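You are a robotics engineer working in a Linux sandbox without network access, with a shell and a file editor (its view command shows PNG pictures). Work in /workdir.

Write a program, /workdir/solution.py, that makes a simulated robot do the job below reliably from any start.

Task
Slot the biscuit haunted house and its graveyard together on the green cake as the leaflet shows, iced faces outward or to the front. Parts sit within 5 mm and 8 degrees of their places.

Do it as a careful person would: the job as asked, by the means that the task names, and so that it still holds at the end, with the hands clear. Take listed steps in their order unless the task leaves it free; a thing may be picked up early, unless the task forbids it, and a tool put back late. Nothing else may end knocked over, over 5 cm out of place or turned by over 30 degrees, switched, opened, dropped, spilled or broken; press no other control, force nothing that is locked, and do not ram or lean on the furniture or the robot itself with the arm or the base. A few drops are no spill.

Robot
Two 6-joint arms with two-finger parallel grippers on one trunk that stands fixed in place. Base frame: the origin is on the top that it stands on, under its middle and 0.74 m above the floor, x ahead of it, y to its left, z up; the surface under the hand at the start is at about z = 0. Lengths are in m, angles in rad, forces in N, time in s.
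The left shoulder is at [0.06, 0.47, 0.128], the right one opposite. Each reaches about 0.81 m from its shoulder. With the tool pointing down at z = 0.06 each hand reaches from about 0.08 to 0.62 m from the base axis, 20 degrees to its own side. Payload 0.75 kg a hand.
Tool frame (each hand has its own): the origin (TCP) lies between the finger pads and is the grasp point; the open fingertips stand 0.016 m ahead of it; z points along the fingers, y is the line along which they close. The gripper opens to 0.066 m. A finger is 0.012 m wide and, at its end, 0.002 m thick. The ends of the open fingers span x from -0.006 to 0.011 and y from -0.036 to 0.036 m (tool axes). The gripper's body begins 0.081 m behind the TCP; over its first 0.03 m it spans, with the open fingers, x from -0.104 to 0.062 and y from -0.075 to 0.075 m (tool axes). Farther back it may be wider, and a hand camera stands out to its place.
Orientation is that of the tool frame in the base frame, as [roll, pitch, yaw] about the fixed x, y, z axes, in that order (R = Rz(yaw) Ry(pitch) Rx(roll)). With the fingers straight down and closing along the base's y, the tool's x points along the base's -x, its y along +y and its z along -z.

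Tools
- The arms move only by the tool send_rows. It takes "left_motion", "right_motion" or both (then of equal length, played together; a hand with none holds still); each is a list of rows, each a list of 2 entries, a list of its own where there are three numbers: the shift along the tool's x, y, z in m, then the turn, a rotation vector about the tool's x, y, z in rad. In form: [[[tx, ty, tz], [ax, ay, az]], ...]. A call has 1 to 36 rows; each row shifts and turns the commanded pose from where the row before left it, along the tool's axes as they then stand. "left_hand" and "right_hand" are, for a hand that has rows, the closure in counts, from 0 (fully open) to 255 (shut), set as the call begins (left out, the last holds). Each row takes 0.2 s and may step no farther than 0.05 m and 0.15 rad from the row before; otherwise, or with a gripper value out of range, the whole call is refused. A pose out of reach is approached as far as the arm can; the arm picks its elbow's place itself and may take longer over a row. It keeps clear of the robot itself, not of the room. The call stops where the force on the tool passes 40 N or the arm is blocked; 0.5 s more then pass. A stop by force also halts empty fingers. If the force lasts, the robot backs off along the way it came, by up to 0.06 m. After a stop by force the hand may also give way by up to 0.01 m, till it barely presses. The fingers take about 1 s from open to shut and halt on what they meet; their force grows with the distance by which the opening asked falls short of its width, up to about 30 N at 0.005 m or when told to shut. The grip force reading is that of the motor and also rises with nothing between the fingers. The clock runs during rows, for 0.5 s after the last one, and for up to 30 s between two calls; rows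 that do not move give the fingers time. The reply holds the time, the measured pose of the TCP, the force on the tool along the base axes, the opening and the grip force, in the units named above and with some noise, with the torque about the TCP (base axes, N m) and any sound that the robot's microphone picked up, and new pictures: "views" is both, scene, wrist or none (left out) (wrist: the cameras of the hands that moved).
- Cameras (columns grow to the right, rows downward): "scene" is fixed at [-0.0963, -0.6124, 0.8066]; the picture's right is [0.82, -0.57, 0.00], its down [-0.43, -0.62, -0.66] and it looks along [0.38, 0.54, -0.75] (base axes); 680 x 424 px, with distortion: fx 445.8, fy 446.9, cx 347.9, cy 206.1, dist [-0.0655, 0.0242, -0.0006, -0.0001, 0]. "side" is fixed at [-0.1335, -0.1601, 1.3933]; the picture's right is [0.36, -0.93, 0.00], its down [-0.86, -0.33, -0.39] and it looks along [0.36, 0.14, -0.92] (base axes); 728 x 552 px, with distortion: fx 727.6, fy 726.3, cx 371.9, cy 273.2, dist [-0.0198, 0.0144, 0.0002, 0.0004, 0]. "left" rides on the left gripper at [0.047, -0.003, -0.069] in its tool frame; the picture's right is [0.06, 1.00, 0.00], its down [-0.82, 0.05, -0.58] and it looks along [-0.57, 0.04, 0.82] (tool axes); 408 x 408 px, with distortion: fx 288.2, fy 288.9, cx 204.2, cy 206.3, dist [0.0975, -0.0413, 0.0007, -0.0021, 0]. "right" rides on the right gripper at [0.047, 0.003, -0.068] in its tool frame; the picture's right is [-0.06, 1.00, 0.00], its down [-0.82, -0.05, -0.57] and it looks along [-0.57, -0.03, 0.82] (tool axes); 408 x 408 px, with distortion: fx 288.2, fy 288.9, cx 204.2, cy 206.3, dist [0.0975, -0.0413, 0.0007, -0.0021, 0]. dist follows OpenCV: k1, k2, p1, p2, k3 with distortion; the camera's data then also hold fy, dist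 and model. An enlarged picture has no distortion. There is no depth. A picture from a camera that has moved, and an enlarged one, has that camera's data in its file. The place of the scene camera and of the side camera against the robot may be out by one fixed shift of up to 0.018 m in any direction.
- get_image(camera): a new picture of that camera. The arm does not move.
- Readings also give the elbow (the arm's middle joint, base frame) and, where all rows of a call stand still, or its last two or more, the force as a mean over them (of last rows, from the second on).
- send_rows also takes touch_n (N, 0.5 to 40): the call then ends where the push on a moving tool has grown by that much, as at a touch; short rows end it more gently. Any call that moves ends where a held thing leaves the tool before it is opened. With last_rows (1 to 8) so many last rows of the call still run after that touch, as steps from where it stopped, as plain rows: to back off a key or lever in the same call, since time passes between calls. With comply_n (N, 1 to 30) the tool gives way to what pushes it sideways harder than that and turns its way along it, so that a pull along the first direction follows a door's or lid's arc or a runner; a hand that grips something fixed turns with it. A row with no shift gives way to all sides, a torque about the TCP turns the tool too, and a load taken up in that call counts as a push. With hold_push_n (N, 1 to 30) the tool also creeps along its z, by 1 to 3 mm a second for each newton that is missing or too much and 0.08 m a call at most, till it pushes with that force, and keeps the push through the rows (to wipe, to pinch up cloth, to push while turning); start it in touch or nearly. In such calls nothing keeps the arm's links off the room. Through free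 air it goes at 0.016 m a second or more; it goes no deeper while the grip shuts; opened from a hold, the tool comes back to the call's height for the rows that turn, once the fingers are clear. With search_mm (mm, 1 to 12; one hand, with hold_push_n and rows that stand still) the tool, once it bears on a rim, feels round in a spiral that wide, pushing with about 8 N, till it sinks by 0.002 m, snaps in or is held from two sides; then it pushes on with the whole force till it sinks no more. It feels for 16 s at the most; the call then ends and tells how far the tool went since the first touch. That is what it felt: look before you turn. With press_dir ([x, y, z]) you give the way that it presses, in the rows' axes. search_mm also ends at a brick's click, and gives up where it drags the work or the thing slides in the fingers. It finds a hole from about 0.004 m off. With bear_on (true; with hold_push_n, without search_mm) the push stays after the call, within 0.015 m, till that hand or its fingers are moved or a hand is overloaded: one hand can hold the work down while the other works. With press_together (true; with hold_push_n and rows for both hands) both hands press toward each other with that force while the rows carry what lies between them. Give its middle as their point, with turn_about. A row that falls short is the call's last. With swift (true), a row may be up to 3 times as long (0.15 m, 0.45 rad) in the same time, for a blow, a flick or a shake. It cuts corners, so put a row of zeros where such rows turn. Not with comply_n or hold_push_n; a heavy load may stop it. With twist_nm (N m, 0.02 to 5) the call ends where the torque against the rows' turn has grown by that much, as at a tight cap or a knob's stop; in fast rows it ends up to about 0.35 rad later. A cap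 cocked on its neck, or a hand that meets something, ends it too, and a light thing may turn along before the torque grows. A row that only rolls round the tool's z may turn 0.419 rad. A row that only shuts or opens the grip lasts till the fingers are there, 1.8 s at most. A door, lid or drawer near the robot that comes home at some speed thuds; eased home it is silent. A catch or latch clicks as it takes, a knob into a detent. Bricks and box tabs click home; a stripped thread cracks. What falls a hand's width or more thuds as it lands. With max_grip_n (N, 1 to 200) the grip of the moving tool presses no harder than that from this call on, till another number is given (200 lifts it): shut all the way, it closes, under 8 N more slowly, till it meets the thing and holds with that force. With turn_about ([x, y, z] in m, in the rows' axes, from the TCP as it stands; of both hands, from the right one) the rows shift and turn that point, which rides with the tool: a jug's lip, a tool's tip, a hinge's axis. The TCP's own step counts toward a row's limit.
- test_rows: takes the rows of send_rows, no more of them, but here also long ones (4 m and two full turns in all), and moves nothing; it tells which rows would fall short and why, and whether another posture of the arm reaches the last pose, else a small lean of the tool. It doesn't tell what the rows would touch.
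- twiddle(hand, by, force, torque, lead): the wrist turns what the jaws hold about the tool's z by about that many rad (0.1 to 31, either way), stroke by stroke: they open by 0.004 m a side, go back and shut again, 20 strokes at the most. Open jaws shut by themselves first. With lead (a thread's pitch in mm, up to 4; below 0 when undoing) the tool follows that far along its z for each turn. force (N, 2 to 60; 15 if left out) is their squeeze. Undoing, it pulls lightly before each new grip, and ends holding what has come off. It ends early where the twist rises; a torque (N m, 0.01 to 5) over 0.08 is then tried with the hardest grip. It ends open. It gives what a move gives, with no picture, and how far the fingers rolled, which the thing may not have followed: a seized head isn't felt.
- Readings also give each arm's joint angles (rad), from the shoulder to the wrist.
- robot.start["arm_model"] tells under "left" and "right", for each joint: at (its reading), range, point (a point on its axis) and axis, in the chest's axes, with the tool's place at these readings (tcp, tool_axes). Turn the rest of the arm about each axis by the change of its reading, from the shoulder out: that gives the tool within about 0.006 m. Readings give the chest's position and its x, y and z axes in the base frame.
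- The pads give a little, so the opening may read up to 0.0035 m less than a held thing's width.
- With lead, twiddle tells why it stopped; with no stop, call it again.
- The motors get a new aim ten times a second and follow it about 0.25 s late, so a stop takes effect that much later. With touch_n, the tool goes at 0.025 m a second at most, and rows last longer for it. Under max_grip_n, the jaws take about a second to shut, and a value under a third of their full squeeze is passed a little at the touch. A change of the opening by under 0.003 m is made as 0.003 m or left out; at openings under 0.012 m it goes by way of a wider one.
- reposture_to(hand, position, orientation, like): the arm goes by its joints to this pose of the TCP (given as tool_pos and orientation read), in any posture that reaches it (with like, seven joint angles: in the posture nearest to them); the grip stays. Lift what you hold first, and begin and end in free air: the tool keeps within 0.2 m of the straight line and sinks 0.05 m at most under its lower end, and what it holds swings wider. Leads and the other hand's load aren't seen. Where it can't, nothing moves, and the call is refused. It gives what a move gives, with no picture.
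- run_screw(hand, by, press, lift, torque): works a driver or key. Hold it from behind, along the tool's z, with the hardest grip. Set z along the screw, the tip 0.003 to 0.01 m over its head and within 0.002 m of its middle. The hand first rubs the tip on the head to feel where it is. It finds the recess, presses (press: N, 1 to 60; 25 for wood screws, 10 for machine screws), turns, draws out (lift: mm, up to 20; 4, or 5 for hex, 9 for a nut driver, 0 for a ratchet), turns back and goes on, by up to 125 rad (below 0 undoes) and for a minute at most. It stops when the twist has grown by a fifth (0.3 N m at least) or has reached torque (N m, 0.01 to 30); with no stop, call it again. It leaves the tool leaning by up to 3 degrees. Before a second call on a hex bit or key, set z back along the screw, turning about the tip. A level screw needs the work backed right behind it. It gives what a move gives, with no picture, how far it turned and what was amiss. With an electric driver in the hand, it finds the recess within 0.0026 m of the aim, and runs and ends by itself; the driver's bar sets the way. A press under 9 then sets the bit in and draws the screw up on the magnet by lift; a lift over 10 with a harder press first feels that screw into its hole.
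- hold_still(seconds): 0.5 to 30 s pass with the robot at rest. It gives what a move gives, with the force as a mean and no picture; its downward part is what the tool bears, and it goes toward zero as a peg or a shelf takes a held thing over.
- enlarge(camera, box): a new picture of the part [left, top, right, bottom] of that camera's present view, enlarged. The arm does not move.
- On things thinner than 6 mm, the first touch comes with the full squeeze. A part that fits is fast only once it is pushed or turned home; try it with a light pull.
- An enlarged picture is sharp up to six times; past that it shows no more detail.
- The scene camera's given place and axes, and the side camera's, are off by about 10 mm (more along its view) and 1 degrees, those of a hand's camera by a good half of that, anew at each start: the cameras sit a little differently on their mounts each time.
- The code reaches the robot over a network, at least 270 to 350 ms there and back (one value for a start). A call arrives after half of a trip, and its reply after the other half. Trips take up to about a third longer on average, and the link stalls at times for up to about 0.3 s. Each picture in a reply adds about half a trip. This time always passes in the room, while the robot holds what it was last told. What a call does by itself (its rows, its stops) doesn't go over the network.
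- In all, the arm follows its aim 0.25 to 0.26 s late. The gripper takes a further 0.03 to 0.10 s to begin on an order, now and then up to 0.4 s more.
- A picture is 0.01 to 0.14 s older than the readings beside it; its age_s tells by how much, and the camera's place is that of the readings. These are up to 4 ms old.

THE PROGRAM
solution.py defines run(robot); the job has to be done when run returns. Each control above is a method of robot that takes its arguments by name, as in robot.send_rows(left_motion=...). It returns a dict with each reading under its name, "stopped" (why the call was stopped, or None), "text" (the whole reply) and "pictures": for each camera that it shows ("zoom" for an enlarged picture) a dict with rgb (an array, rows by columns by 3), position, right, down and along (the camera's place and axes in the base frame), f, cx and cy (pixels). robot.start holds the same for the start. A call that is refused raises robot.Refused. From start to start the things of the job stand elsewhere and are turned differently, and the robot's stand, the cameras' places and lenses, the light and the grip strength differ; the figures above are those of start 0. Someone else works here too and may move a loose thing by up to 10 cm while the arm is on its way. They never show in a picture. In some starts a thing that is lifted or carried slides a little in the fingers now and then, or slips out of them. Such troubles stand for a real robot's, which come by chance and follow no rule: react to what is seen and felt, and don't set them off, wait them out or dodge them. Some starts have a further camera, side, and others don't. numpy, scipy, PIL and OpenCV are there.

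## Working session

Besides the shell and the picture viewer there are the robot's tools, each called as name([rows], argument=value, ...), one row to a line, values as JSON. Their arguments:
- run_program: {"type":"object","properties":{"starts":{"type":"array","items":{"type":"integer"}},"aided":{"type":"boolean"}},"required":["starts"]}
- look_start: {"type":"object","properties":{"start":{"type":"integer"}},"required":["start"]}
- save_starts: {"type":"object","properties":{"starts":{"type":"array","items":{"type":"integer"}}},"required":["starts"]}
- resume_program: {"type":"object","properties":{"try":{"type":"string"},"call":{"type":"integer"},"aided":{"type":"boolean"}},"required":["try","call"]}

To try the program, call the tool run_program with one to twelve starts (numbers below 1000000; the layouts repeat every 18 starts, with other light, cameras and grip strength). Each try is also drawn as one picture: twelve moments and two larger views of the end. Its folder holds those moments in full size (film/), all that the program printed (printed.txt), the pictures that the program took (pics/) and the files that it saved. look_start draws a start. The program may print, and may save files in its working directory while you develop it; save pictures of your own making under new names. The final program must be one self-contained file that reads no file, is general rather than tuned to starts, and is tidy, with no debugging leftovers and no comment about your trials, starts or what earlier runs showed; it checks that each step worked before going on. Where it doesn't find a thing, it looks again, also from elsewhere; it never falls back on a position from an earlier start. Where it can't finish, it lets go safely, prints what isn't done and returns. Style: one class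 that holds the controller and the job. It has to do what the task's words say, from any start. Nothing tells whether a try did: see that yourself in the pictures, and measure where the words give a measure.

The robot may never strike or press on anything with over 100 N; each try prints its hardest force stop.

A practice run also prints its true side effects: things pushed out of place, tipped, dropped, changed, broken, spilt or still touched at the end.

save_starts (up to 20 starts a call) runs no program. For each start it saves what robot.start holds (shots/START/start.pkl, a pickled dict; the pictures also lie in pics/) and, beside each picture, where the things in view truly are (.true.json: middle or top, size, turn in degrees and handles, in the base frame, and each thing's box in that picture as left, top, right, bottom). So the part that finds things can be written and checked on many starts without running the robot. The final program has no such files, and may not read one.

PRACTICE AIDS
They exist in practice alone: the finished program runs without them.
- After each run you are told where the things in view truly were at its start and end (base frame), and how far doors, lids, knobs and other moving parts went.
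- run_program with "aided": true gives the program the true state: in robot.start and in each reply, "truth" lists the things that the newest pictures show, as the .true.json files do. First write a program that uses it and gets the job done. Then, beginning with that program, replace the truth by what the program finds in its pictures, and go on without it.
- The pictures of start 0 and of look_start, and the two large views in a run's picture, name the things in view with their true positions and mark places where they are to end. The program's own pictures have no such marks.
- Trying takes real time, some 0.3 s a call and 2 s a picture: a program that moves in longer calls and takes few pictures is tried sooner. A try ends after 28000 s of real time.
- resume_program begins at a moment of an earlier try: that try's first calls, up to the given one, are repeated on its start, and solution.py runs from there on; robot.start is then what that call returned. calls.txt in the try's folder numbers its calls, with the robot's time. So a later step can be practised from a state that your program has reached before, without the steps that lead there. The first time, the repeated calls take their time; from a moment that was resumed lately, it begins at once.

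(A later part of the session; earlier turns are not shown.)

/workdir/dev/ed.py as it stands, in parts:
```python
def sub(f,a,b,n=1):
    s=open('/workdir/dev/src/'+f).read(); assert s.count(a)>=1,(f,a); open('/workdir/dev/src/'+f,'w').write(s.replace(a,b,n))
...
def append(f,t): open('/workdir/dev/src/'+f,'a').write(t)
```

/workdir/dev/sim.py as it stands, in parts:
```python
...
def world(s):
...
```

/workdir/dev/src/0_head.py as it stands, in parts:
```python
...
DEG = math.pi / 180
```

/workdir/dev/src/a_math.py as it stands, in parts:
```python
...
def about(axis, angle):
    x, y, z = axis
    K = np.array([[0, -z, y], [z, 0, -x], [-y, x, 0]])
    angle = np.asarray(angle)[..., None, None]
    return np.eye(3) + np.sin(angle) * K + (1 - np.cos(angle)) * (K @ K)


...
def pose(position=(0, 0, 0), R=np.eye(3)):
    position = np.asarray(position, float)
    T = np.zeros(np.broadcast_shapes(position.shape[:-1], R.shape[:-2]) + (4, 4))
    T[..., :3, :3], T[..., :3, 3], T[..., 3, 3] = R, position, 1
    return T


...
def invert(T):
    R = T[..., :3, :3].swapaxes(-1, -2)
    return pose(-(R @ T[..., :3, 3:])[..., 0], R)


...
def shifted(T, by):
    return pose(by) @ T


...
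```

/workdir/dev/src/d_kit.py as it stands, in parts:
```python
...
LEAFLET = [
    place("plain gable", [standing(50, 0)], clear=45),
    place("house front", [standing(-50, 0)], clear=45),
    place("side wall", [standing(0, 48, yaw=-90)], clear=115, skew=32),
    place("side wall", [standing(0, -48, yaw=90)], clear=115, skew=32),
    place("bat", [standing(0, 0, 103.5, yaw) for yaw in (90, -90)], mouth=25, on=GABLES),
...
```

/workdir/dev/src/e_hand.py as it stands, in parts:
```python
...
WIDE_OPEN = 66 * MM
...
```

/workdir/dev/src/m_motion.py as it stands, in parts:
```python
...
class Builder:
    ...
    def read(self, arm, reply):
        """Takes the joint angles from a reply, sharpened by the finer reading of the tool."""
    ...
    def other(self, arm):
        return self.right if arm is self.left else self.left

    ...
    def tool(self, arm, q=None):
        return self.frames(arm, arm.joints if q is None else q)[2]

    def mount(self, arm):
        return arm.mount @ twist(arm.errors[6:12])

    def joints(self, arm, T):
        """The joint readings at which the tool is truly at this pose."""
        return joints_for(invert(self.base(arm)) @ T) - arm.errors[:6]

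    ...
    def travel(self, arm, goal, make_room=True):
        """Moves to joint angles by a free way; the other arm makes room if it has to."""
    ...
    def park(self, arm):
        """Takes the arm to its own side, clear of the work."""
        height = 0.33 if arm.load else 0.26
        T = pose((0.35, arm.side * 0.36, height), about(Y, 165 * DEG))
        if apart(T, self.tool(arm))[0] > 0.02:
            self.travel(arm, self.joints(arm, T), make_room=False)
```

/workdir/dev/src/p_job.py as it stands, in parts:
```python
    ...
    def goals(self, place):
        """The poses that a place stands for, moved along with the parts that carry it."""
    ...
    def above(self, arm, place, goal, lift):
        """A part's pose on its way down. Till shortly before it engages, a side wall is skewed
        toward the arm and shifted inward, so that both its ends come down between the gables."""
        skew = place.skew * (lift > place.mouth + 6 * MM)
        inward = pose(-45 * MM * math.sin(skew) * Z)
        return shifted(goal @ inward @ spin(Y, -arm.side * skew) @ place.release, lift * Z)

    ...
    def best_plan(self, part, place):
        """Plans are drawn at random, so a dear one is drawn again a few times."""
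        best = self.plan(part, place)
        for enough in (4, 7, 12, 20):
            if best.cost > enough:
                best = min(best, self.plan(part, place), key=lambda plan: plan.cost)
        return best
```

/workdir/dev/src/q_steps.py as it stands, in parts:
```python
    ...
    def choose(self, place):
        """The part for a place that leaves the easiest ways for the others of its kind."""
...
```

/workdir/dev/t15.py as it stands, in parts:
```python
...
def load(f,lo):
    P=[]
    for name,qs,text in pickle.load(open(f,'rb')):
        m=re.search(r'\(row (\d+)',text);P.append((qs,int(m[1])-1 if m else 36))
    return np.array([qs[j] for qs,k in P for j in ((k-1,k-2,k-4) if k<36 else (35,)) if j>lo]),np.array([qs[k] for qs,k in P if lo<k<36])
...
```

```bash
cd /workdir; cmp solution.py /tmp/final_070.py && echo same; sed -n 215,340p dev/src/m_motion.py
```

```text
same
        return np.min([
            room_of(moved_balls(tool, balls), solids, 0.02), room_of(links, solids, 0.02),
            room_of(moved_balls(invert(upper) @ tool, balls), [(b, HERE) for b in UPPER_BLOCKS], 0.02),
            room_of(moved_balls(invert(fore) @ tool, JUTTING_BALLS), [(FOREARM_BLOCKS[1], HERE)], 0.02) + 5 * MM,
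            self.base_room(arm, q, guarded) + 2 * MM], axis=0)

    def strain(self, arm, stages, cost, gap, solids, least=2 * MM):
        """Adds to the costs of some choices what the postures and the tight spots of their tool
        poses cost, stage by stage; infinite where one is out of reach or too near something."""
        cost, q = np.array(cost, float), np.zeros((len(stages), len(cost), 6))
        spare, room = np.full((2, len(cost)), 1.0)
        left = np.flatnonzero(np.isfinite(cost))
        for k, poses in enumerate(stages):
            q[k, left] = self.joints(arm, poses[left])
            spare[left] = np.minimum(spare[left], spare_travel(q[k, left]))
            left = left[(spare[left] > 0.03 * (least > 0)) & (abs(q[k, left] - q[0, left]).max(axis=1) < 1.2)]
        for k in range(len(stages)):
            room[left] = np.minimum(room[left], self.room(arm, q[k, left], solids, gap))
            left = left[room[left] > least]
        total = np.full(len(cost), np.inf)
        total[left] = (cost + short_of(spare, 0.4, 0.25) + short_of(room, least + 7 * MM, 3 * MM))[left]
        return total

    def route(self, arm, goal, margin, steady):
        """Corners of a free way to some joint angles, or None. Next to its ends the way may be
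        as tight as they are. On a steady way the load does not swing."""
        solids = self.surroundings() + self.loaded_body(self.other(arm))
        nodes = np.array([arm.joints, goal])
        tight = self.room(arm, nodes, solids) - 1.5 * MM
        steady = steady and arm.load is not None and arm.load.shape.area > 0.003

        def turning(q):
            return swing(arm.load.shape, self.tool(arm, q) @ invert(arm.grip), arm.grip)

        def free(q):
            away = length((q[:, None] - nodes[:2]) * JOINT_TRAVEL)
            clear = self.room(arm, q, solids) > np.minimum((tight + 0.12 * away).min(axis=1), margin)
            return clear & (turning(q) < max(turning(nodes[:2]).max(), 1) + 0.3) if steady else clear

        known = {}
        for spread in (0, 0.03, 0.06, 0.1, 0.15, 0.2):
            if spread:
                share = np.clip(self.random.uniform(-0.3, 1.3, (250, 1)), 0, 1)
                wrist = self.random.normal(0, 2 * spread, (250, 6)) * (0, 0, 0, 1, 1, 1)
                q = arm.joints + share * (goal - arm.joints) + wrist
                tools = shifted(self.tool(arm, q), self.random.normal(spread * Z, 0.7 * spread, (250, 3)))
                if steady:
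                    T = tools @ invert(arm.grip)
                    tools = pose(T[:, :3, 3], about(Z, yaw_of(T) + 90 * DEG)) @ UPRIGHT @ arm.grip
                q = self.joints(arm, tools)
                q = q[spare_travel(q) > 0.05]
                nodes = np.vstack([nodes, q[free(q)][:16]])
            ways = length((nodes[:, None] - nodes) * JOINT_TRAVEL)
            while True:
                costs = ways + 0.03
                for pair, is_free in known.items():
                    costs[pair] *= is_free
                totals, before = dijkstra(costs, indices=0, return_predecessors=True)
                if not np.isfinite(totals[1]):
                    break
                corners = [1]
                while corners[0]:
                    corners.insert(0, before[corners[0]])
                for a, b in zip(corners, corners[1:]):
                    if (a, b) not in known:
                        known[a, b] = free(np.linspace(nodes[a], nodes[b], 3 + int(ways[a, b] / 0.008))).all()
                    if not known[a, b]:
                        break
                else:
                    return nodes[corners]
        return None

    def travel(self, arm, goal, make_room=True):
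        """Moves to joint angles by a free way; the other arm makes room if it has to."""
        other = self.other(arm)
        crowded = make_room and self.room(arm, goal[None], self.loaded_body(other))[0] < 12 * MM
        corners = None if crowded else self.route(arm, goal, 14 * MM, True)
        if corners is None and make_room:
            self.park(other)
            corners = self.route(arm, goal, 14 * MM, True)
        if corners is None:
            corners = self.route(arm, goal, 6 * MM, False)
        if corners is None:
            raise RuntimeError(f"the {arm.name} arm has no free way")
        self.note("travel", arm.name, (self.tool(arm, corners[1:])[:, :3, 3] * 1e3).round().astype(int).tolist())
        path = []
        for start, end in zip(corners, corners[1:]):
            count = 2 + int(1.8 * max(length((end - start) * JOINT_TRAVEL) / 0.04, abs(end - start).max() / 0.14))
            path += [start + (end - start) * t for t in eased(count)]
        self.follow(arm, path)

    def park(self, arm):
        """Takes the arm to its own side, clear of the work."""
        height = 0.33 if arm.load else 0.26
        T = pose((0.35, arm.side * 0.36, height), about(Y, 165 * DEG))
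        if apart(T, self.tool(arm))[0] > 0.02:
            self.travel(arm, self.joints(arm, T), make_room=False)
```

```bash
cd /workdir; sed -n 85,175p dev/src/q_steps.py; tail -30 runs/077_start594011/printed.txt; cat dev/t53.py
```

```text
        self.settle(arm, goal, pose(PINCH), (1.3, across, 1.3, 15, 20, 15), 6)
        grip = invert(at) @ self.tool(arm)
        if part.shape.round:
            self.close_on_round(arm, part)
            return grip
        self.close_on(arm, part)
        return squared(grip)

    def let_go(self, arm):
        """Opens the fingers and draws them off the part."""
        part = arm.load
        part.pose, arm.way_back = self.where(part), drawn_back(self.tool(arm), way_out(part.shape, arm.grip))
        arm.load = None
        self.set_fingers(arm, self.opening(part, True))
        self.go_back(arm)

    def go_back(self, arm):
        goal, arm.way_back = arm.way_back, None
        self.slide(arm, goal)

    def take(self, arm, part, grip):
        """Picks a part up, after a last look from close by. The shoulder and the elbow lag as they
        turn back to lift, so they are led further; else the part would be levered in its slot."""
        self.ready_fingers(arm, part)
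        self.travel(arm, self.joints(arm, drawn_back(part.pose @ grip, way_out(part.shape, grip))))
        view = self.look(arm)
        there = not part.rack or self.fit_rack(part.rack, view, self.racks[part.rack], 0.38, part)
        spread = (1.5, 1.5, 1.5, 2, 1, 2) if part.shape.round else (0.7, 0.5, 1.0, 3, 1, 0.5)
        fit = self.fit_part(part, [view], part.pose, spread)
        if fit.support < 0.4 or not there:
            if part.rack:
                self.find_rack(part.rack)
            else:
                part.last, part.pose = part.pose, None
            raise RuntimeError("it is not where it was")
        part.pose = fit.pose
        arm.grip, arm.load = self.pinch(arm, part, grip), part
        T, rack, part.rack, arm.way_back = self.tool(arm), part.rack, None, None
        arm.aim = arm.aim + LIFT_LAG
        try:
            self.slide(arm, shifted(T, 20 * MM * Z), step=6 * MM)
            self.slide(arm, shifted(T, 50 * MM * Z))
        except Slipped:
            self.let_go(arm)
            part.pose, part.rack = fit.pose, rack
            raise
        self.note("lifted", arm.gap * 1e3, arm.squeeze)

    def hand_over(self, giver, meeting, grip):
        """Passes the load to the other hand, which takes it with this grip."""
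        part, taker = giver.load, self.other(giver)
        self.travel(giver, self.joints(giver, meeting @ giver.grip))
        points = self.outline_points(part, self.where(part))
        views = self.two_looks(taker, [points], self.loaded_body(giver), self.face(part, meeting), steep=(0, 60))
        self.check_grip(giver, views, (3, 1.5, 3, 3, 10, 1), afresh=True)
        goal, gap = self.where(part) @ grip, self.opening(part)
        if not np.isfinite(self.strain(taker, [goal[None]], [0], gap, self.body(giver, gap=gap), 0)[0]):
            raise RuntimeError("the hands would meet")
        self.ready_fingers(taker, part)
        self.travel(taker, self.joints(taker, drawn_back(goal, way_out(part.shape, grip))), make_room=False)
        taker.grip = self.pinch(taker, part, grip)
        taker.load, taker.way_back = part, None
        self.let_go(giver)

    def face(self, part, T):
        return None if part.shape.round else T[:3, 2]

    def post_watcher(self, arm, place, goal):
        """Measures the load and what will carry it, and leaves the free hand where it sees the load
        go into its place. Gives the points to watch."""
        part = arm.load
        mouth = self.above(arm, place, goal, place.mouth + 3 * MM)
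        tools = [mouth @ arm.grip, goal @ place.release @ arm.grip]
        tools.append(drawn_back(tools[-1], way_out(part.shape, arm.grip)))
        later = [(part.shape, mouth)]
        later += [solid for T in tools for solid in self.body(arm, self.joints(arm, T), self.opening(part))]
        edges = apply(self.cake, CAKE.edges[:, :3])
        nearby = edges[np.argsort(length(edges - goal[:3, 3]))[:120:6]] + 2 * MM * Z
        points = [self.outline_points(part, mouth), nearby, self.outline_points(part, self.where(part))]
        views = self.two_looks(self.other(arm), points, self.body(arm), self.face(part, goal), later)
        if all([self.true_up(view).astray for view in views]):
            self.follow_cake(self.other(arm))
            raise RuntimeError("the cake is not where it was")
        for carrier in self.parts:
            if carrier.kind in place.on:
                meant, spread = self.cake @ carrier.place.poses[0], (0.3, 0.3, 0.3, 0.7, 0.3, 0.2)
                carrier.pose = self.fit_part(carrier, views, carrier.pose, spread, prior=meant).pose
        self.check_grip(arm, views, (3, 0.5, 3, 3, 10, 0.7), afresh=True)
        return np.vstack([points[0], nearby, self.outline_points(part, goal)])

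    def lower(self, arm, place, goal, around):
side wall: it does not go in
split tree: it does not go in
split tree: it has shifted in the fingers
fence: the right arm has no free way
clearing the left hand: the right arm has no free way
clearing the right hand: the right arm has no free way
Not in place: fence, fence
from sim import *
for s in (2,):
    b=world(s)
    for arm in b.arms:
        arm.joints=b.joints(arm,pose((0.35, arm.side*0.36, .26), about(Y,165*DEG)))
    for pl in LEAFLET:
        part=b.choose(pl); p=b.best_plan(part,pl); print(s,pl.kind,round(p.cost,1),p.arm.name,p.meeting is not None)
        part.place,part.rack,part.pose=pl,None,b.goals(pl)[0]
```

```bash
cd /workdir; cat dev/sim.py | head -70; sed -n 175,330p dev/src/q_steps.py; tail -30 runs/077_start594011/calls.txt | cut -c1-220
```

```text
"""offline planning harness: perfect arms, true poses"""
from lib import *
src=''.join(open(f).read() for f in sorted(glob.glob('/workdir/dev/src/[m-y]*.py')))
VERB=[0]
Builder.note=lambda self,*a: print('   ',*[round(float(x),3) if isinstance(x,(float,np.floating)) else x for x in a]) if VERB[0] else None
Builder.keep=lambda *a:None
F=pickle.load(open('/workdir/dev/fixed.pkl','rb'))
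def world(s):
    st=pickle.load(open(f'/workdir/shots/{s}/start.pkl','rb'))
    b=Builder(Record(start=st,Refused=KeyError))
    th={(t['name'],tuple(t['centre'])):t for c in('side','scene') for t in json.load(open(f'/workdir/shots/{s}/pics/000_{c}.true.json'))['things']}.values()
    T=F[s,'side'][1]; b.scene=b.cake=flat_pose(T[0,3],T[1,3],CAKE_TOP,0)
    for side,ref in (('left','gingerbread house front'),('right','plain gingerbread gable')):
        r=[t for t in th if t['name']==ref][0]; b.racks[side]=flat_pose(*r['centre'][:2],0,(r['yaw']+90)*DEG)
    for p in b.parts:
        if p.rack: p.pose=b.racks[p.rack]@p.seat
        else:
            t=[t for t in th if 'pump' in t['name']][0]; p.pose=flat_pose(*t['centre'][:2],0,0)@UPRIGHT
            if t['tilt']: p.pose=pose((*t['centre'][:2],.0145))@spin(Z,90*DEG)@UPRIGHT@spin(X,t['tilt']*DEG)@pose(-p.shape.centre)
    return b
    def lower(self, arm, place, goal, around):
        """Lowers the load into its place, while the other hand's camera watches round some points.
        The last millimetres before it engages are left to the shoulder, which moves most surely."""
        part = arm.load

        def at(lift):
            return self.above(arm, place, goal, lift) @ arm.grip

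        def bring(lift, within, step=8 * MM):
            self.slide(arm, at(lift), step=step)
            self.settle(arm, at(lift), invert(arm.grip), within)

        def height():
            return (self.where(part) - goal @ place.release)[2, 3]

        def engaged():
            return height() + abs(self.where(part)[2, 0]) * part.shape.foot < place.mouth - 2.7 * MM

        def shifting():
            view = self.true_up(self.look(self.other(arm), around))
            return self.check_grip(arm, [view], (2, 0.25, 2, 0.5, 3, 0.3)) > 1.5 * MM

        arm.way_back = at(place.clear)
        bring(place.clear, (2, 4, 2, 20, 20, 20))
        if place.skew:
            self.slide(arm, at(place.mouth + 8 * MM))
            shifting()
            bring(place.mouth + 8 * MM, (0.6, 1.5, 0.9, 15, 20, 8))
        for _ in range(3):
            self.slide(arm, at(place.mouth + 4 * MM), step=6 * MM)
            if not shifting():
                break
        foot = invert(arm.grip)
        entry = self.joints(arm, at(place.mouth - 1.5 * MM))
        rise = np.eye(6)[1] / jacobian(entry + arm.errors[:6], foot[:3, 3])[2, 1]
        self.settle(arm, self.tool(arm, entry + 3.7 * MM * rise), foot, (0.4, 0.9, 0.4, 10, 8, 8))
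        for depth in (5.5 * MM, 7 * MM):
            drop = place.mouth - depth - height()
            self.follow(arm, [arm.joints + t * drop * rise for t in eased(4)])
            blocked = shifting()
            self.note("found", untwist(invert(goal @ place.release) @ self.where(part)) * 1e3)
            if blocked or engaged():
                break
        if not engaged():
            raise RuntimeError("it does not go in")
        for _ in range(3 + int(place.mouth / 0.02)):
            straight = part.shape.round or apart(self.where(part), goal @ place.release)[1] < 2 * DEG
            if straight and height() < 2.5 * MM:
                break
            bring(max(height() - 0.022, 1 * MM), (1.0, 1.0, 1.0, 15, 15, 15), 5 * MM)
            shifting()
            self.note("found", untwist(invert(goal @ place.release) @ self.where(part)) * 1e3)
        if not engaged():
            raise RuntimeError("it does not go in")

    def put(self, arm, place, choice):
        """Sets the load in its place, lets go, and checks that it sits there. One that slips out
        of the fingers just over its place may well have dropped into it."""
        part, goal, watcher = arm.load, self.goals(place)[choice], self.other(arm)
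        self.travel(arm, self.joints(arm, self.above(arm, place, goal, place.clear) @ arm.grip))
        around = self.post_watcher(arm, place, goal)
        goal = self.goals(place)[choice]
        if not np.isfinite(self.putting_cost(arm, part, place, goal, arm.grip[None], [0], -1.5 * MM)[0]):
            raise RuntimeError("it has shifted in the fingers")
        try:
            self.lower(arm, place, goal, around)
        except Slipped:
            if apart(self.where(part), goal)[0] > place.mouth + 10 * MM:
                raise
        self.let_go(arm)
        if not self.sits(part, goal, [self.look(watcher, around)]):
            part.last, part.pose = goal, None
            raise RuntimeError("it does not seem to sit right")

    def sits(self, part, goal, views):
        """Measures a part that has been let go; whether it is at its goal and not stuck above it."""
        views = [self.true_up(view) for view in views]
        fit = self.fit_part(part, views, goal, (1.5, 2, 0.5, 2, 1, 2))
        if fit.support < 0.6:
            stuck = self.fit_part(part, views, shifted(goal, 9 * MM * Z), (1.5, 3, 0.7, 3, 1, 4))
            fit = stuck if stuck.support > fit.support + 0.1 else fit
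        off, askew = apart(fit.pose, goal, part.shape.centre)
        self.note("PLACED", part.kind, fit.support, untwist(invert(goal) @ fit.pose) * np.repeat([1e3, 1 / DEG], 3))
        part.pose = fit.pose if fit.support > 0.45 else None
        return fit.support > 0.45 and off < 3.5 * MM and askew < 5 * DEG

    def look_for(self, part, place):
        """Looks for a lost part, first at its place from two sides; whether it sits there."""
        goal = min(self.goals(place), key=lambda T: apart(T, part.last)[1])
        arm = min(self.arms, key=lambda arm: length(arm.shoulder - goal[:3, 3]) + self.random.uniform(0, 0.3))
        part.pose = goal
        try:
            self.park(self.other(arm))
            points = [self.outline_points(part, goal)]
            views = self.two_looks(arm, points, self.body(self.other(arm)), self.face(part, goal))
        finally:
            part.pose = None
        if self.sits(part, goal, views):
            return True
        if part.shape.round:
            part.pose = None
            self.find_pumpkin(part)
        if part.pose is None:
            raise RuntimeError("it is nowhere to be seen")
        return False

    def set_down(self, arm):
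        """Lays a load that cannot be placed on a free spot of the table, as flat as the hand allows."""
        shape, count = arm.load.shape, 4000
        spots = self.random.uniform((0.1, -0.5, 0), (0.5, 0.5, 0), (count, 3))
        T = pose(spots, Rotation.random(count, self.random).as_matrix())
        balls = moved_balls(T, shape.balls)
        T[:, 2, 3] = 4 * MM - (balls[..., 2] - balls[..., 3]).min(axis=1)
        free = room_of(moved_balls(T, shape.balls), self.things()) > 0.03
        cost = np.where(free, 100 * apply(T, shape.centre)[:, 2], np.inf)
        low = T @ arm.grip
        stages = [low, shifted(low, 0.05 * Z), drawn_back(low, way_out(shape, arm.grip))]
        cost = self.strain(arm, stages, cost, self.opening(arm.load), self.surroundings())
        if not np.isfinite(cost.min()):
            raise RuntimeError("there is no room to lay it down")
        self.travel(arm, self.joints(arm, stages[1][cost.argmin()]))
        self.slide(arm, low[cost.argmin()], step=6 * MM)
        part = arm.load
        self.let_go(arm)
        part.last, part.pose = part.pose, None

    def draw_rack(self, arm, by):
        """Slides an arm's rack away from the robot, by the rim behind the gable's empty slot."""
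        gap, before = 22.5 * MM, self.racks[arm.name]
        grips = pose(RACK_RIM) @ spin(Z, np.array([90, -90]) * DEG) @ spin(Y, math.pi) @ pose(-PINCH)
        stages = [shifted(before @ grips, way) for way in (0.05 * Z, 0.015 * Z + by * X)]
        cost = self.strain(arm, stages, np.zeros(2), gap, self.surroundings())
        if not np.isfinite(cost.min()):
            raise RuntimeError("its rack cannot be drawn away")
        self.set_fingers(arm, gap)
        self.travel(arm, self.joints(arm, stages[0][cost.argmin()]))
        if self.fit_rack(arm.name, self.look(arm), before, 0.38):
            goal = self.racks[arm.name] @ grips[cost.argmin()]
            arm.way_back = shifted(goal, 0.05 * Z)
            for lift in (11 * MM, 0):
                self.slide(arm, shifted(goal, lift * Z))
                self.settle(arm, shifted(goal, lift * Z), pose(PINCH), (3, 0.8, 1, 30, 30, 30), 4)
            self.ask_fingers(arm, 12 * MM, 15)
            self.send(arm, [arm.aim] * 3)
            self.note("rim", arm.gap * 1e3, arm.squeeze)
            if arm.gap > 14 * MM and arm.squeeze > 5:
                self.drawn.add(arm.name)
                arm.way_back = shifted(arm.way_back, by * X)
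                self.slide(arm, shifted(self.tool(arm), by * X), step=6 * MM)
            self.ask_fingers(arm, gap)
            self.go_back(arm)
        self.find_rack(arm.name)
        self.note("drawn", untwist(invert(before) @ self.racks[arm.name]) * 1e3)
        if arm.name not in self.drawn:
            raise RuntimeError("its rack was not gripped")

1157 2554.6 s send_rows
1158 2557.0 s send_rows
1159 2557.3 s enlarge
1160 2559.8 s send_rows
1161 2561.5 s send_rows
1162 2561.9 s enlarge
1163 2563.3 s send_rows
1164 2565.6 s send_rows
1165 2566.0 s enlarge
1166 2570.2 s send_rows
1167 2571.9 s send_rows
1168 2573.6 s send_rows
1169 2575.1 s send_rows
1170 2576.7 s send_rows
1171 2579.2 s test_rows
1172 2587.2 s send_rows
1173 2591.7 s send_rows
1174 2592.1 s get_image
1175 2594.1 s send_rows
1176 2594.5 s test_rows
1177 2597.2 s send_rows
1178 2598.9 s send_rows
1179 2600.6 s send_rows
1180 2602.3 s send_rows
1181 2603.6 s send_rows
1182 2604.9 s send_rows
1183 2606.1 s send_rows
1184 2606.5 s test_rows
1185 2609.5 s send_rows
1186 2611.8 s send_rows
```

```bash
cd /workdir; ls dev/src; grep -n "def two_looks" -A48 dev/src/*.py | cut -d- -f3- | cut -c1-160; grep -n "def work\b\|def run\|def clear_hand\|def recover\|def finish" dev/src/*.py; ls runs/077_start594011/pics | tail -12
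```

```text
0_head.py
a_math.py
b_shapes.py
c_vision.py
d_kit.py
e_hand.py
m_motion.py
n_look.py
p_job.py
q_steps.py
dev/src/n_look.py:66:    def two_looks(self, arm, points, solids, normal, later=(), **options):
        """Pictures of some sets of points from two sides. The first is made for the last set. The
        hand stays at the second, which faces the first set, clear of solids that will come later."""
        solids, around = self.surroundings() + solids, np.vstack(points)
        facing = self.vantage(arm, points, solids + list(later), normal, **options)
        eye = (self.tool(arm, facing) @ self.mount(arm))[:3, 3]
        aside = self.vantage(arm, points[::-1], solids, normal, facing=0.45, unlike=[eye], **options)
        return [self.look_from(arm, q, around) for q in (aside, facing)]

    def in_view(self):
        """All solids of the job that may hide one another."""
        return self.things() + [(arm.load.shape, self.where(arm.load)) for arm in self.arms if arm.load]

    def cake_sights(self, view, T):
        return [(view, visible_edges(view, [(CAKE, T)], T, self.in_view()[1:]))]

    def true_up(self, view):
        """Corrects a picture's pose by the cake's edges in it."""
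        fit = refine(self.cake_sights(view, self.cake), self.cake, [0.7 * MM] * 3 + [0.002] * 3)
        self.note("true up", view.arm.name, round(fit.support, 2), fit.count, untwist(invert(self.cake) @ fit.pose) * 1e3)
        view.pose, view.astray = self.cake @ invert(fit.pose) @ view.pose, fit.count > 30 and fit.support < 0.45
        return view

    def fit_part(self, part, views, T, spread, frame=None, prior=None):
        """Fits a part's pose to pictures, starting from T. It may differ from the prior by about the
        spread: mm along, and degrees about, the axes of a frame. Both are T if left out."""
        spread, frame = np.array(spread) * np.repeat([MM, DEG], 3), T if frame is None else frame
        inner, others = invert(frame) @ T, self.things(part)
        prior = frame if prior is None else prior @ invert(inner)

        def sights(F):
            solid = (part.shape, F @ inner)
            return [(view, visible_edges(view, [solid], F, others + [solid])) for view in views]

        def fitted(F):
            F = refine(sights(F), F, spread, (7, 5, 4, 3), prior).pose
            return refine(sights(F), F, spread, (3, 2, 2), prior)

        fits = [fitted(frame)]
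        if fits[0].support < 0.72 or part.shape.round:
            shifts = grid(*[(axis * 2 * MM, int(2.5 * s / (2 * MM))) for axis, s in zip(frame[:3, :3].T, spread)])
            if part.shape.round:
                poses = T @ turned_at(part.shape.centre, leanings(2.5 * spread[3:].max(), 6 * DEG))
                fits.append(fitted(likeliest(views, part.shape, poses, shifts, others) @ invert(inner)))
            else:
                size = length(np.cross(apply(inner, part.shape.marks)[:, None], np.eye(3))).max(axis=0)
                turns = grid(*[(axis * 3 * MM / r, int(2.5 * s * r / (3 * MM)))
                               for axis, r, s in zip(np.eye(3), size, spread[3:])])
                fits.append(fitted(search(sights(frame), [frame @ pose(R=turn(v)) for v in turns], shifts, 2.5)))
dev/src/q_steps.py:341:    def recover(self):
954_zoom.json
954_zoom.png
957_zoom.json
957_zoom.png
961_zoom.json
961_zoom.png
974_left.json
974_left.png
990_zoom.json
990_zoom.png
995_zoom.json
995_zoom.png
```

```bash
cd /workdir; sed -n 330,440p dev/src/q_steps.py; cat runs/077_start594011/printed.txt; ls runs/077_start594011 runs/077_start594011/film; cat runs/077_start594011/pics/1240_left.json | head -c 900; echo; cat runs/077_start594011/pics/1231_zoom.json | head -c 900; sed -n 1,65p dev/src/n_look.py
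```

```text
    # ------------------------------------------------------------ the job

    def make_way(self, kind):
        """Draws a rack off, once, if parts of this kind stand in it too near to the arm's base."""
        for arm in self.arms:
            near = min([length((part.pose[:3, 3] - arm.shoulder)[:2]) for part in self.parts
                        if part.kind == kind and part.rack == arm.name], default=np.inf)
            if near < CRAMPED and arm.name not in self.drawn and not arm.load:
                self.draw_rack(arm, min(CRAMPED + 15 * MM - near, 28 * MM))

    def recover(self):
        """After trouble: notes what has left the fingers, and backs out of tight spots."""
        for arm in self.arms:
            if arm.load and not self.feel_load(arm):
                arm.load.last, arm.load.pose, arm.load = self.where(arm.load), None, None
            if arm.way_back is not None:
                if not arm.load:
                    self.set_fingers(arm, max(arm.gap, 22 * MM))
                self.go_back(arm)

    def carry(self, part, place):
        """Takes a part from wherever it is to a place."""
        if part.pose is None and self.look_for(part, place):
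            return
        for _ in range(4):
            plan = self.best_plan(part, place)
            self.note("plan", part.kind, plan.cost, *([plan.arm.name, "handover" if plan.meeting is not None else "", apply(plan.grip, PINCH) * 1e3, plan.grip[:3, 2]] if np.isfinite(plan.cost) else []))
            if not np.isfinite(plan.cost):
                break
            if not self.holder(part):
                self.take(plan.arm, part, plan.grip)
            if plan.meeting is None:
                return self.put(plan.arm, place, plan.goal)
            self.hand_over(plan.arm, plan.meeting, plan.second)
        raise RuntimeError("no grip takes it there")

    def fill(self, place):
        """Brings a part of the right kind to a place, trying again after trouble; whether it did."""
        part = None
        for attempt in range(12):
            try:
                self.recover()
                if attempt < 3:
                    self.make_way(place.kind)
                if part is None or part.rack:
                    part = self.choose(place)
                self.carry(part, place)
                part.place = place
                return True
            except self.troubles as trouble:
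                self.note("TROUBLE", place.kind, trouble)
                self.tell(f"{place.kind}: {trouble}")
        return False

    def choose(self, place):
        """The part for a place that leaves the easiest ways for the others of its kind."""
        spare = [part for part in self.parts if part.kind == place.kind and not part.place]
        if len(spare) == 1:
            return spare[0]
        alike = [later for later in LEAFLET if later.kind == place.kind and later is not place]
        places = [place] + alike[1 - len(spare):]
        costs = np.array([[self.plan(part, later).cost for part in spare] for later in places])
        self.note("choose", costs.round(1).tolist())
        costs = np.vstack([np.minimum(costs[0], 1000), np.minimum(costs[1:], 25)])
        return spare[linear_sum_assignment(costs + self.random.uniform(0, 1, costs.shape))[1][0]]

    def insist(self, step, *arguments):
        """Does a step of the preparation, trying twice more after trouble."""
        for _ in range(2):
            try:
                return step(*arguments)
            except self.troubles as trouble:
                self.note("TROUBLE", "preparing", trouble)
                self.tell(f"preparing: {trouble}")
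        return step(*arguments)

    def prepare(self):
        """Calibrates the arms and finds the things of the job."""
        self.insist(self.learn_arms)
        for side in SEATS:
            self.insist(self.find_rack, side)
        pumpkin = self.parts[-1]
        pumpkin.last = self.racks["right"] @ pose(RACK.middle)
        self.insist(self.find_pumpkin, pumpkin)
        for arm in self.arms:
            self.insist(self.hone, arm)
        for side in SEATS:
            self.insist(self.find_rack, side)

    def free_hands(self):
        """Lets go of everything safely and takes both arms away from the work."""
        for arm in self.arms * 3:
            try:
                self.recover()
                if arm.load:
                    self.set_down(arm)
                self.park(arm)
            except self.troubles as trouble:
                self.tell(f"clearing the {arm.name} hand: {trouble}")

    def build(self):
        """Does the job in the leaflet's order and tells what is left undone."""
        try:
            self.prepare()
            for place in LEAFLET:
                self.note("=====", place.kind)
                if not self.fill(place):
                    break
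        except self.troubles as trouble:
            print(f"cannot begin: {trouble}")
side wall: it does not go in
split tree: it does not go in
split tree: it has shifted in the fingers
fence: the right arm has no free way
clearing the left hand: the right arm has no free way
clearing the right hand: the right arm has no free way
Not in place: fence, fence
runs/077_start594011:
calls.txt
film
film.png
pics
printed.txt
solution.py

runs/077_start594011/film:
00_0s.png
01_64s.png
02_144s.png
03_234s.png
04_382s.png
05_597s.png
06_927s.png
07_1156s.png
08_1429s.png
09_1761s.png
10_2171s.png
11_2612s.png
{"position": [0.223, -0.0667, 0.1277], "right": [0.9984, 0.052, -0.0198], "down": [0.039, -0.3993, 0.916], "along": [0.0398, -0.9154, -0.4007], "f": 288.2, "cx": 204.2, "cy": 206.3, "fy": 288.9, "dist": [0.0975, -0.0413, 0.0007, -0.0021, 0], "model": "radial", "age_s": 0.042}
{"position": [0.1938, 0.0677, 0.1579], "right": [-0.2062, -0.698, -0.6857], "down": [-0.8567, 0.4674, -0.2181], "along": [0.4728, 0.5425, -0.6944], "f": 411.2, "cx": 147.6, "cy": 259.0, "age_s": 0.027}
    # ------------------------------------------------------------ looking

    def look(self, arm, around=None):
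        """A picture from the hand's camera, enlarged round some points if they are given, with
        the camera's true pose."""
        box = None
        if around is not None:
            arm.lens.pose = self.tool(arm) @ self.mount(arm)
            pixels, width = project(arm.lens, around), arm.lens.rgb.shape[1]
            finest = width * arm.lens.focal[0] / (2500 * length(around.mean(axis=0) - arm.lens.pose[:3, 3]))
            half = max(np.ptp(pixels, axis=0).max() + 40, finest) / 2
            if half < 0.42 * width:
                middle = np.clip((pixels.min(axis=0) + pixels.max(axis=0)) / 2, half, width - half)
                box = [int(v) for v in (*(middle - half), *(middle + half))]
        if box:
            view = make_view(self.robot.enlarge(camera=arm.name, box=box)["pictures"]["zoom"])
        else:
            view = make_view(self.robot.get_image(camera=arm.name)["pictures"][arm.name])
        view.arm, view.joints, view.pose = arm, arm.joints, self.tool(arm) @ self.mount(arm)
        view.vague = finger_solids(self.tool(arm), arm.gap) + self.body(self.other(arm))
        return view

    def vantage(self, arm, points, solids, normal=None, facing=0.75, reach=(0.15, 0.34), steep=(12, 70), unlike=()):
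        """Joint angles from which the hand's camera sees the first of some sets of points, and if
        it can the others. It faces them along their normal, and from another side than some eyes."""
        count, focus = 3000, points[0].mean(axis=0)
        rise, heading = self.random.uniform(*steep, count) * DEG, self.random.uniform(-math.pi, math.pi, count)
        distance = self.random.uniform(*reach, count)
        R = about(Z, heading) @ about(Y, 90 * DEG + rise) @ about(Z, self.random.uniform(-math.pi, math.pi, count))
        sight = R[..., 2]
        cameras = pose(focus - distance[:, None] * sight, R @ about(X, -14 * DEG))
        tools = cameras @ invert(self.mount(arm))
        cost = 0.6 * (distance / 0.2) ** 2
        if normal is not None:
            cost += short_of(abs(sight @ normal), facing, 0.22)
        for eye in unlike:
            cost += short_of(length(sight - unit(focus - eye)), 0.9, 0.2)
        q = self.joints(arm, tools)
        cost += length((q - arm.joints) * JOINT_TRAVEL)
        cost[spare_travel(q) < 0.1] = np.inf
        rough, rank = cost, cost.argsort().argsort()
        for most in (500, count):
            cost = self.strain(arm, [tools], np.where(rank < most, rough, np.inf), WIDE_OPEN, solids, 11 * MM)
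            if np.isfinite(cost).sum() > 20:
                break
        best = np.argsort(cost)[:min(120, np.isfinite(cost).sum())]
        for k, group in enumerate(points):
            local = apply(invert(cameras[best]), group)
            x, y = local[..., 0] / local[..., 2], local[..., 1] / local[..., 2]
            seen = (abs(x) < 0.66) & (abs(y) < 0.66) & ((y < -0.2) | (abs(x) < 0.33))
            seen &= ~hidden(solids, np.repeat(cameras[best, :3, 3], len(group), axis=0),
                            np.tile(group, (len(best), 1)), -0.7 * MM).reshape(seen.shape)
            cost[best] += (2.5 if k else 7) * (1 - seen.mean(axis=1))
        if not len(best):
            raise RuntimeError(f"the {arm.name} camera cannot get a view")
        best = best[np.argmin(cost[best])]
        self.note("vantage", arm.name, cost[best], distance[best], round(rise[best] / DEG), round(heading[best] / DEG))
        return q[best]

    def look_from(self, arm, q, around=None):
        self.travel(arm, q, make_room=not self.other(arm).load)
        self.set_fingers(arm, WIDE_OPEN)
        return self.look(arm, around)
```

```bash
cd /workdir/dev; ls ../shots | tr '\n' ' '; cat > t60.py <<'EOF'
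from sim import *
import time
def cam(f):
    j=json.load(open(f)); return pose(j['position'],np.array([j['right'],j['down'],j['along']]).T)
def setup(seed):
    b=world(11); b.random=np.random.default_rng(seed)
    L,R=b.arms
    for arm in b.arms:
        arm.joints=b.joints(arm,pose((0.35, arm.side*0.36, .26), about(Y,165*DEG)))
    for pl in LEAFLET[:-2]:
        part=[p for p in b.parts if p.kind==pl.kind and not p.place][0]
        part.place,part.rack,part.pose=pl,None,b.goals(pl)[0]
    d='/workdir/runs/077_start594011/pics/'
    R.joints=b.joints(R,cam(d+'1231_zoom.json')@invert(b.mount(R))); R.gap=WIDE_OPEN
    TL=cam(d+'1240_left.json')@invert(b.mount(L))
    L.joints=b.joints(L,TL)
    return b,L,R,TL
b,L,R,TL=setup(0)
print(L.name,L.joints.round(2),TL[:3,3].round(3),TL[:3,2].round(2)); print(R.name,R.joints.round(2),b.tool(R)[:3,3].round(3))
for p in b.parts:
    if not p.place: print(p.kind,p.rack,p.pose[:3,3].round(3))
pl=LEAFLET[-2]
for k in range(3):
    t=time.time(); part=b.choose(pl); p=b.best_plan(part,pl); print(part.pose[:3,3].round(3),round(p.cost,1),p.arm.name,p.meeting is not None,(part.pose@p.grip)[:3,3].round(3),(part.pose@p.grip)[:3,2].round(2),time.time()-t)
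EOF
python t60.py; grep -n "def follow\b" -A32 src/m_motion.py; grep -n "def best_plan" -A22 src/p_job.py
```

```text
0 1 10 11 12 13 14 15 16 17 2 3 4 5 6 7 8 9 left [-1.26  0.71  1.04 -0.2   0.88  0.4 ] [ 0.23 -0.14  0.09] [ 0.01 -0.52 -0.85]
right [ 1.58  0.84  1.06 -1.18  1.26 -0.54] [0.23 0.11 0.1 ]
fence right [ 0.23 -0.17  0.01]
fence right [ 0.22 -0.26  0.01]
[ 0.23 -0.17  0.01] 2.8 left False [ 0.23 -0.16  0.05] [-0.02 -0.46 -0.89] 2.810208320617676
[ 0.23 -0.17  0.01] 2.4 left False [ 0.23 -0.16  0.05] [-0.03 -0.49 -0.87] 2.639488458633423
[ 0.23 -0.17  0.01] 2.6 left False [ 0.23 -0.15  0.05] [-0.02 -0.41 -0.91] 2.828355073928833
123:    def follow(self, arm, path, **options):
124-        """Moves through joint angles, leading each joint by its sag and friction, then lets the
125-        aim rest where the joints hold still. What is missed corrects the reckoned aim."""
126-        aims, way, before = [], np.zeros(6), arm.joints
127-        for q in path:
128-            sag, friction = give(q)
129-            way = np.where(abs(q - before) > 1e-5, np.sign(q - before), way)
130-            aims.append(q + sag + way * friction)
131-            before = q
132-        declined = self.declined(arm, aims) if len(path) > 4 else None
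133-        if declined is not None:
134-            arm.barred.append(declined)
135-            raise RuntimeError(f"the {arm.name} arm cannot reach there")
136-        self.send(arm, aims + [aims[-1]] * 2 + [path[-1] + sag], **options)
137-        arm.aim = arm.aim - 0.6 * (path[-1] - arm.joints)
138-
139-    def slide(self, arm, *goals, step=0.015):
140-        """Moves the tool in straight lines through some poses."""
141-        path, start = [], self.tool(arm)
142-        for goal in goals:
143-            far, turned = apart(start, goal)
144-            count = 1 + int(1.8 * max(far / step, turned / (6 * step)))
145-            path += [self.joints(arm, blend(start, goal, t)) for t in eased(count)]
146-            start = goal
147-        if abs(np.diff([arm.joints] + path, axis=0)).max() > 0.5:
148-            raise RuntimeError(f"the {arm.name} arm cannot go straight there")
149-        needed = abs(path - arm.joints).max(axis=0) > 0.0015
150-        self.follow(arm, np.where(needed, path, arm.joints))
151-
152-    def settle(self, arm, goal, frame, within, tries=8):
153-        """Nudges the fewest joints, again and again, till a frame that rides with the tool is at
154-        its goal within so many mm along, and mrad about, its axes."""
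155-        scale = np.array(within) * MM
112:    def best_plan(self, part, place):
113-        """Plans are drawn at random, so a dear one is drawn again a few times."""
114-        best = self.plan(part, place)
115-        for enough in (4, 7, 12, 20):
116-            if best.cost > enough:
117-                best = min(best, self.plan(part, place), key=lambda plan: plan.cost)
118-        return best
```

View /workdir/runs/077_start594011/film/11_2612s.png

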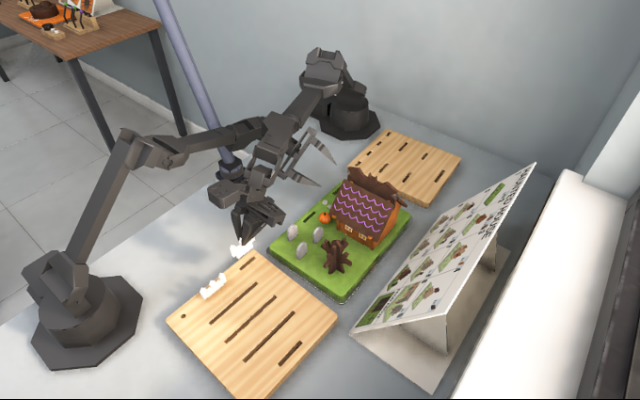

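```bash
cd /workdir/dev; cat > t61.py <<'EOF'
exec(open('t60.py').read().split("b,L,R,TL=setup(0)")[0])
import sys
def run(seed):
    b,L,R,TL=setup(seed)
    def follow(arm,path,**k): arm.joints=np.array(path[-1])
    b.follow=follow
    pl=LEAFLET[-2]
    part=[p for p in b.parts if not p.place][0]
    p=b.best_plan(part,pl)
    if p.arm is not L: print('other arm'); return
    L.grip,L.load=p.grip,part; L.gap=.006
    L.joints=b.joints(L,shifted(part.pose@p.grip,.05*Z)); part.rack=None
    out=[]
    def tr(name,f):
        t=time.time()
        try: f(); r='ok'
        except RuntimeError as e: r=str(e)
        out.append(f'{name}: {r} {time.time()-t:.1f}s')
        return r=='ok'
    jl,jr=L.joints.copy(),R.joints.copy()
    tr('park R',lambda:b.park(R))
    L.joints,R.joints=jl.copy(),jr.copy()
    if tr('park L',lambda:b.park(L)): tr('then R',lambda:b.park(R))
    L.joints,R.joints=jl.copy(),jr.copy()
    tr('put-travel',lambda:b.travel(L,b.joints(L,b.above(L,pl,b.goals(pl)[p.goal],pl.clear)@L.grip)))
    print(seed,' | '.join(out),flush=True)
run(int(sys.argv[1]))
EOF
nproc; for s in 0 1 2 3 4 5; do timeout 200 python t61.py $s & done; wait
```

```text
2
2 park R: the right arm has no free way 7.8s | park L: ok 0.0s | then R: ok 0.9s | put-travel: the right arm has no free way 9.7s
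5 park R: the right arm has no free way 9.6s | park L: ok 0.0s | then R: ok 1.1s | put-travel: the right arm has no free way 9.0s
3 park R: the right arm has no free way 11.2s | park L: ok 0.0s | then R: ok 0.2s | put-travel: the right arm has no free way 8.1s
1 park R: the right arm has no free way 11.0s | park L: ok 0.0s | then R: ok 0.3s | put-travel: the right arm has no free way 10.7s
0 park R: the right arm has no free way 11.3s | park L: ok 0.1s | then R: ok 0.5s | put-travel: the right arm has no free way 10.7s
4 park R: the right arm has no free way 14.9s | park L: ok 0.0s | then R: ok 1.0s | put-travel: the right arm has no free way 5.5s
```

```bash
cd /workdir/dev; grep -n "class Slipped" -B3 -A6 src/*.py; grep -n "self.park(" src/*.py; grep -n "troubles =" src/*.py; grep -n "Style\|^class " ../solution.py
```

```text
src/m_motion.py-1-
src/m_motion.py-2-
src/m_motion.py:3:class Slipped(RuntimeError):
src/m_motion.py-4-    """The load has left the fingers."""
src/m_motion.py-5-
src/m_motion.py-6-
src/m_motion.py-7-class Builder:
src/m_motion.py-8-    """Controls both arms and builds the house. A step that fails raises RuntimeError."""
src/m_motion.py-9-
src/m_motion.py:293:            self.park(other)
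src/n_look.py:205:            self.park(arm)
src/n_look.py:220:            self.park(arm)
src/n_look.py:234:        self.park(arm)
src/q_steps.py:267:            self.park(self.other(arm))
src/q_steps.py:427:                self.park(arm)
src/m_motion.py:11:        self.robot, self.troubles = robot, (RuntimeError, ValueError, robot.Refused)
830:class Slipped(RuntimeError):
834:class Builder:
```

```bash
cd /workdir/dev; cat > e61.py <<'EOF'
from ed import *
sub('src/m_motion.py','''    """The load has left the fingers."""

''','''    """The load has left the fingers."""


class HemmedIn(RuntimeError):
    """An arm has no free way to where it is to go."""

''')
sub('src/m_motion.py','''            self.park(other)
''','''            self.clear_way(arm)
''')
sub('src/m_motion.py','''raise RuntimeError(f"the {arm.name} arm has no free way")''','''raise HemmedIn(f"the {arm.name} arm has no free way")''')
sub('src/m_motion.py','''    def park(self, arm):
''','''    def clear_way(self, arm):
        """Parks the other arm. Where the arms are crossed, this one may have to be parked first."""
        try:
            self.park(self.other(arm))
        except HemmedIn:
            self.park(arm)
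            self.park(self.other(arm))

    def park(self, arm):
''')
sub('src/q_steps.py','''            self.park(self.other(arm))
''','''            self.clear_way(arm)
''')
EOF
cat ed.py; PYTHONPATH=. python e61.py; diff -r /tmp/src_070 src
```

```text
def sub(f,a,b,n=1):
    s=open('/workdir/dev/src/'+f).read(); assert s.count(a)>=1,(f,a); open('/workdir/dev/src/'+f,'w').write(s.replace(a,b,n))
def between(f,a,b,new):
    s=open('/workdir/dev/src/'+f).read(); i=s.index(a); j=s.index(b,i) if b else len(s); open('/workdir/dev/src/'+f,'w').write(s[:i]+new+s[j:])
def append(f,t): open('/workdir/dev/src/'+f,'a').write(t)Traceback (most recent call last):
  File "/workdir/dev/e61.py", line 2, in <module>
    sub('src/m_motion.py','''    """The load has left the fingers."""
    ~~~^^^^^^^^^^^^^^^^^^^^^^^^^^^^^^^^^^^^^^^^^^^^^^^^^^^^^^^^^^^^^^
    
    
    ...<5 lines>...
    
    
    ''')
    ^^^^
  File "/workdir/dev/ed.py", line 2, in sub
    s=open('/workdir/dev/src/'+f).read(); assert s.count(a)>=1,(f,a); open('/workdir/dev/src/'+f,'w').write(s.replace(a,b,n))
      ~~~~^^^^^^^^^^^^^^^^^^^^^^^
FileNotFoundError: [Errno 2] No such file or directory: '/workdir/dev/src/src/m_motion.py'
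```

```bash
cd /workdir/dev; sed -i "s#'src/#'#" e61.py; PYTHONPATH=. python e61.py; diff -r /tmp/src_070 src; python final.py; cd ..; diff /tmp/final_070.py solution.py; python -c "import ast;ast.parse(open('solution.py').read())"; python -m pyflakes solution.py 2>/dev/null | head; cd dev
cat >> t61.py <<'EOF'
EOF
for s in 0 1; do timeout 200 python t61.py $s & done; wait
```

```text
diff -r /tmp/src_070/m_motion.py src/m_motion.py
6a7,10
> class HemmedIn(RuntimeError):
>     """An arm has no free way to where it is to go."""
> 
> 
293c297
<             self.park(other)
---
>             self.clear_way(arm)
298c302
<             raise RuntimeError(f"the {arm.name} arm has no free way")
---
>             raise HemmedIn(f"the {arm.name} arm has no free way")
304a309,316
> 
>     def clear_way(self, arm):
>         """Parks the other arm. Where the arms are crossed, this one may have to be parked first."""
>         try:
>             self.park(self.other(arm))
>         except HemmedIn:
>             self.park(arm)
>             self.park(self.other(arm))
diff -r /tmp/src_070/q_steps.py src/q_steps.py
267c267
<             self.park(self.other(arm))
---
>             self.clear_way(arm)
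2026 lines; long: []
833a834,837
> class HemmedIn(RuntimeError):
>     """An arm has no free way to where it is to go."""
> 
> 
1117c1121
<             self.park(other)
---
>             self.clear_way(arm)
1122c1126
<             raise RuntimeError(f"the {arm.name} arm has no free way")
---
>             raise HemmedIn(f"the {arm.name} arm has no free way")
1128a1133,1140
>     def clear_way(self, arm):
>         """Parks the other arm. Where the arms are crossed, this one may have to be parked first."""
>         try:
>             self.park(self.other(arm))
>         except HemmedIn:
>             self.park(arm)
>             self.park(self.other(arm))
> 
1841c1853
<             self.park(self.other(arm))
---
>             self.clear_way(arm)
1 park R: the right arm has no free way 3.3s | park L: ok 0.0s | then R: ok 0.1s | put-travel: ok 4.7s
0 park R: the right arm has no free way 3.1s | park L: ok 0.0s | then R: ok 0.2s | put-travel: ok 5.1s
```

```bash
cd /workdir; cp solution.py /tmp/final_078.py; rm -rf /tmp/src_078; cp -r dev/src /tmp/src_078; ls runs | grep -E "756011|774011|792014|810002|828004|846006|864008|882012|900000|918003|936013|954017"
```

```text
(no output)
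```

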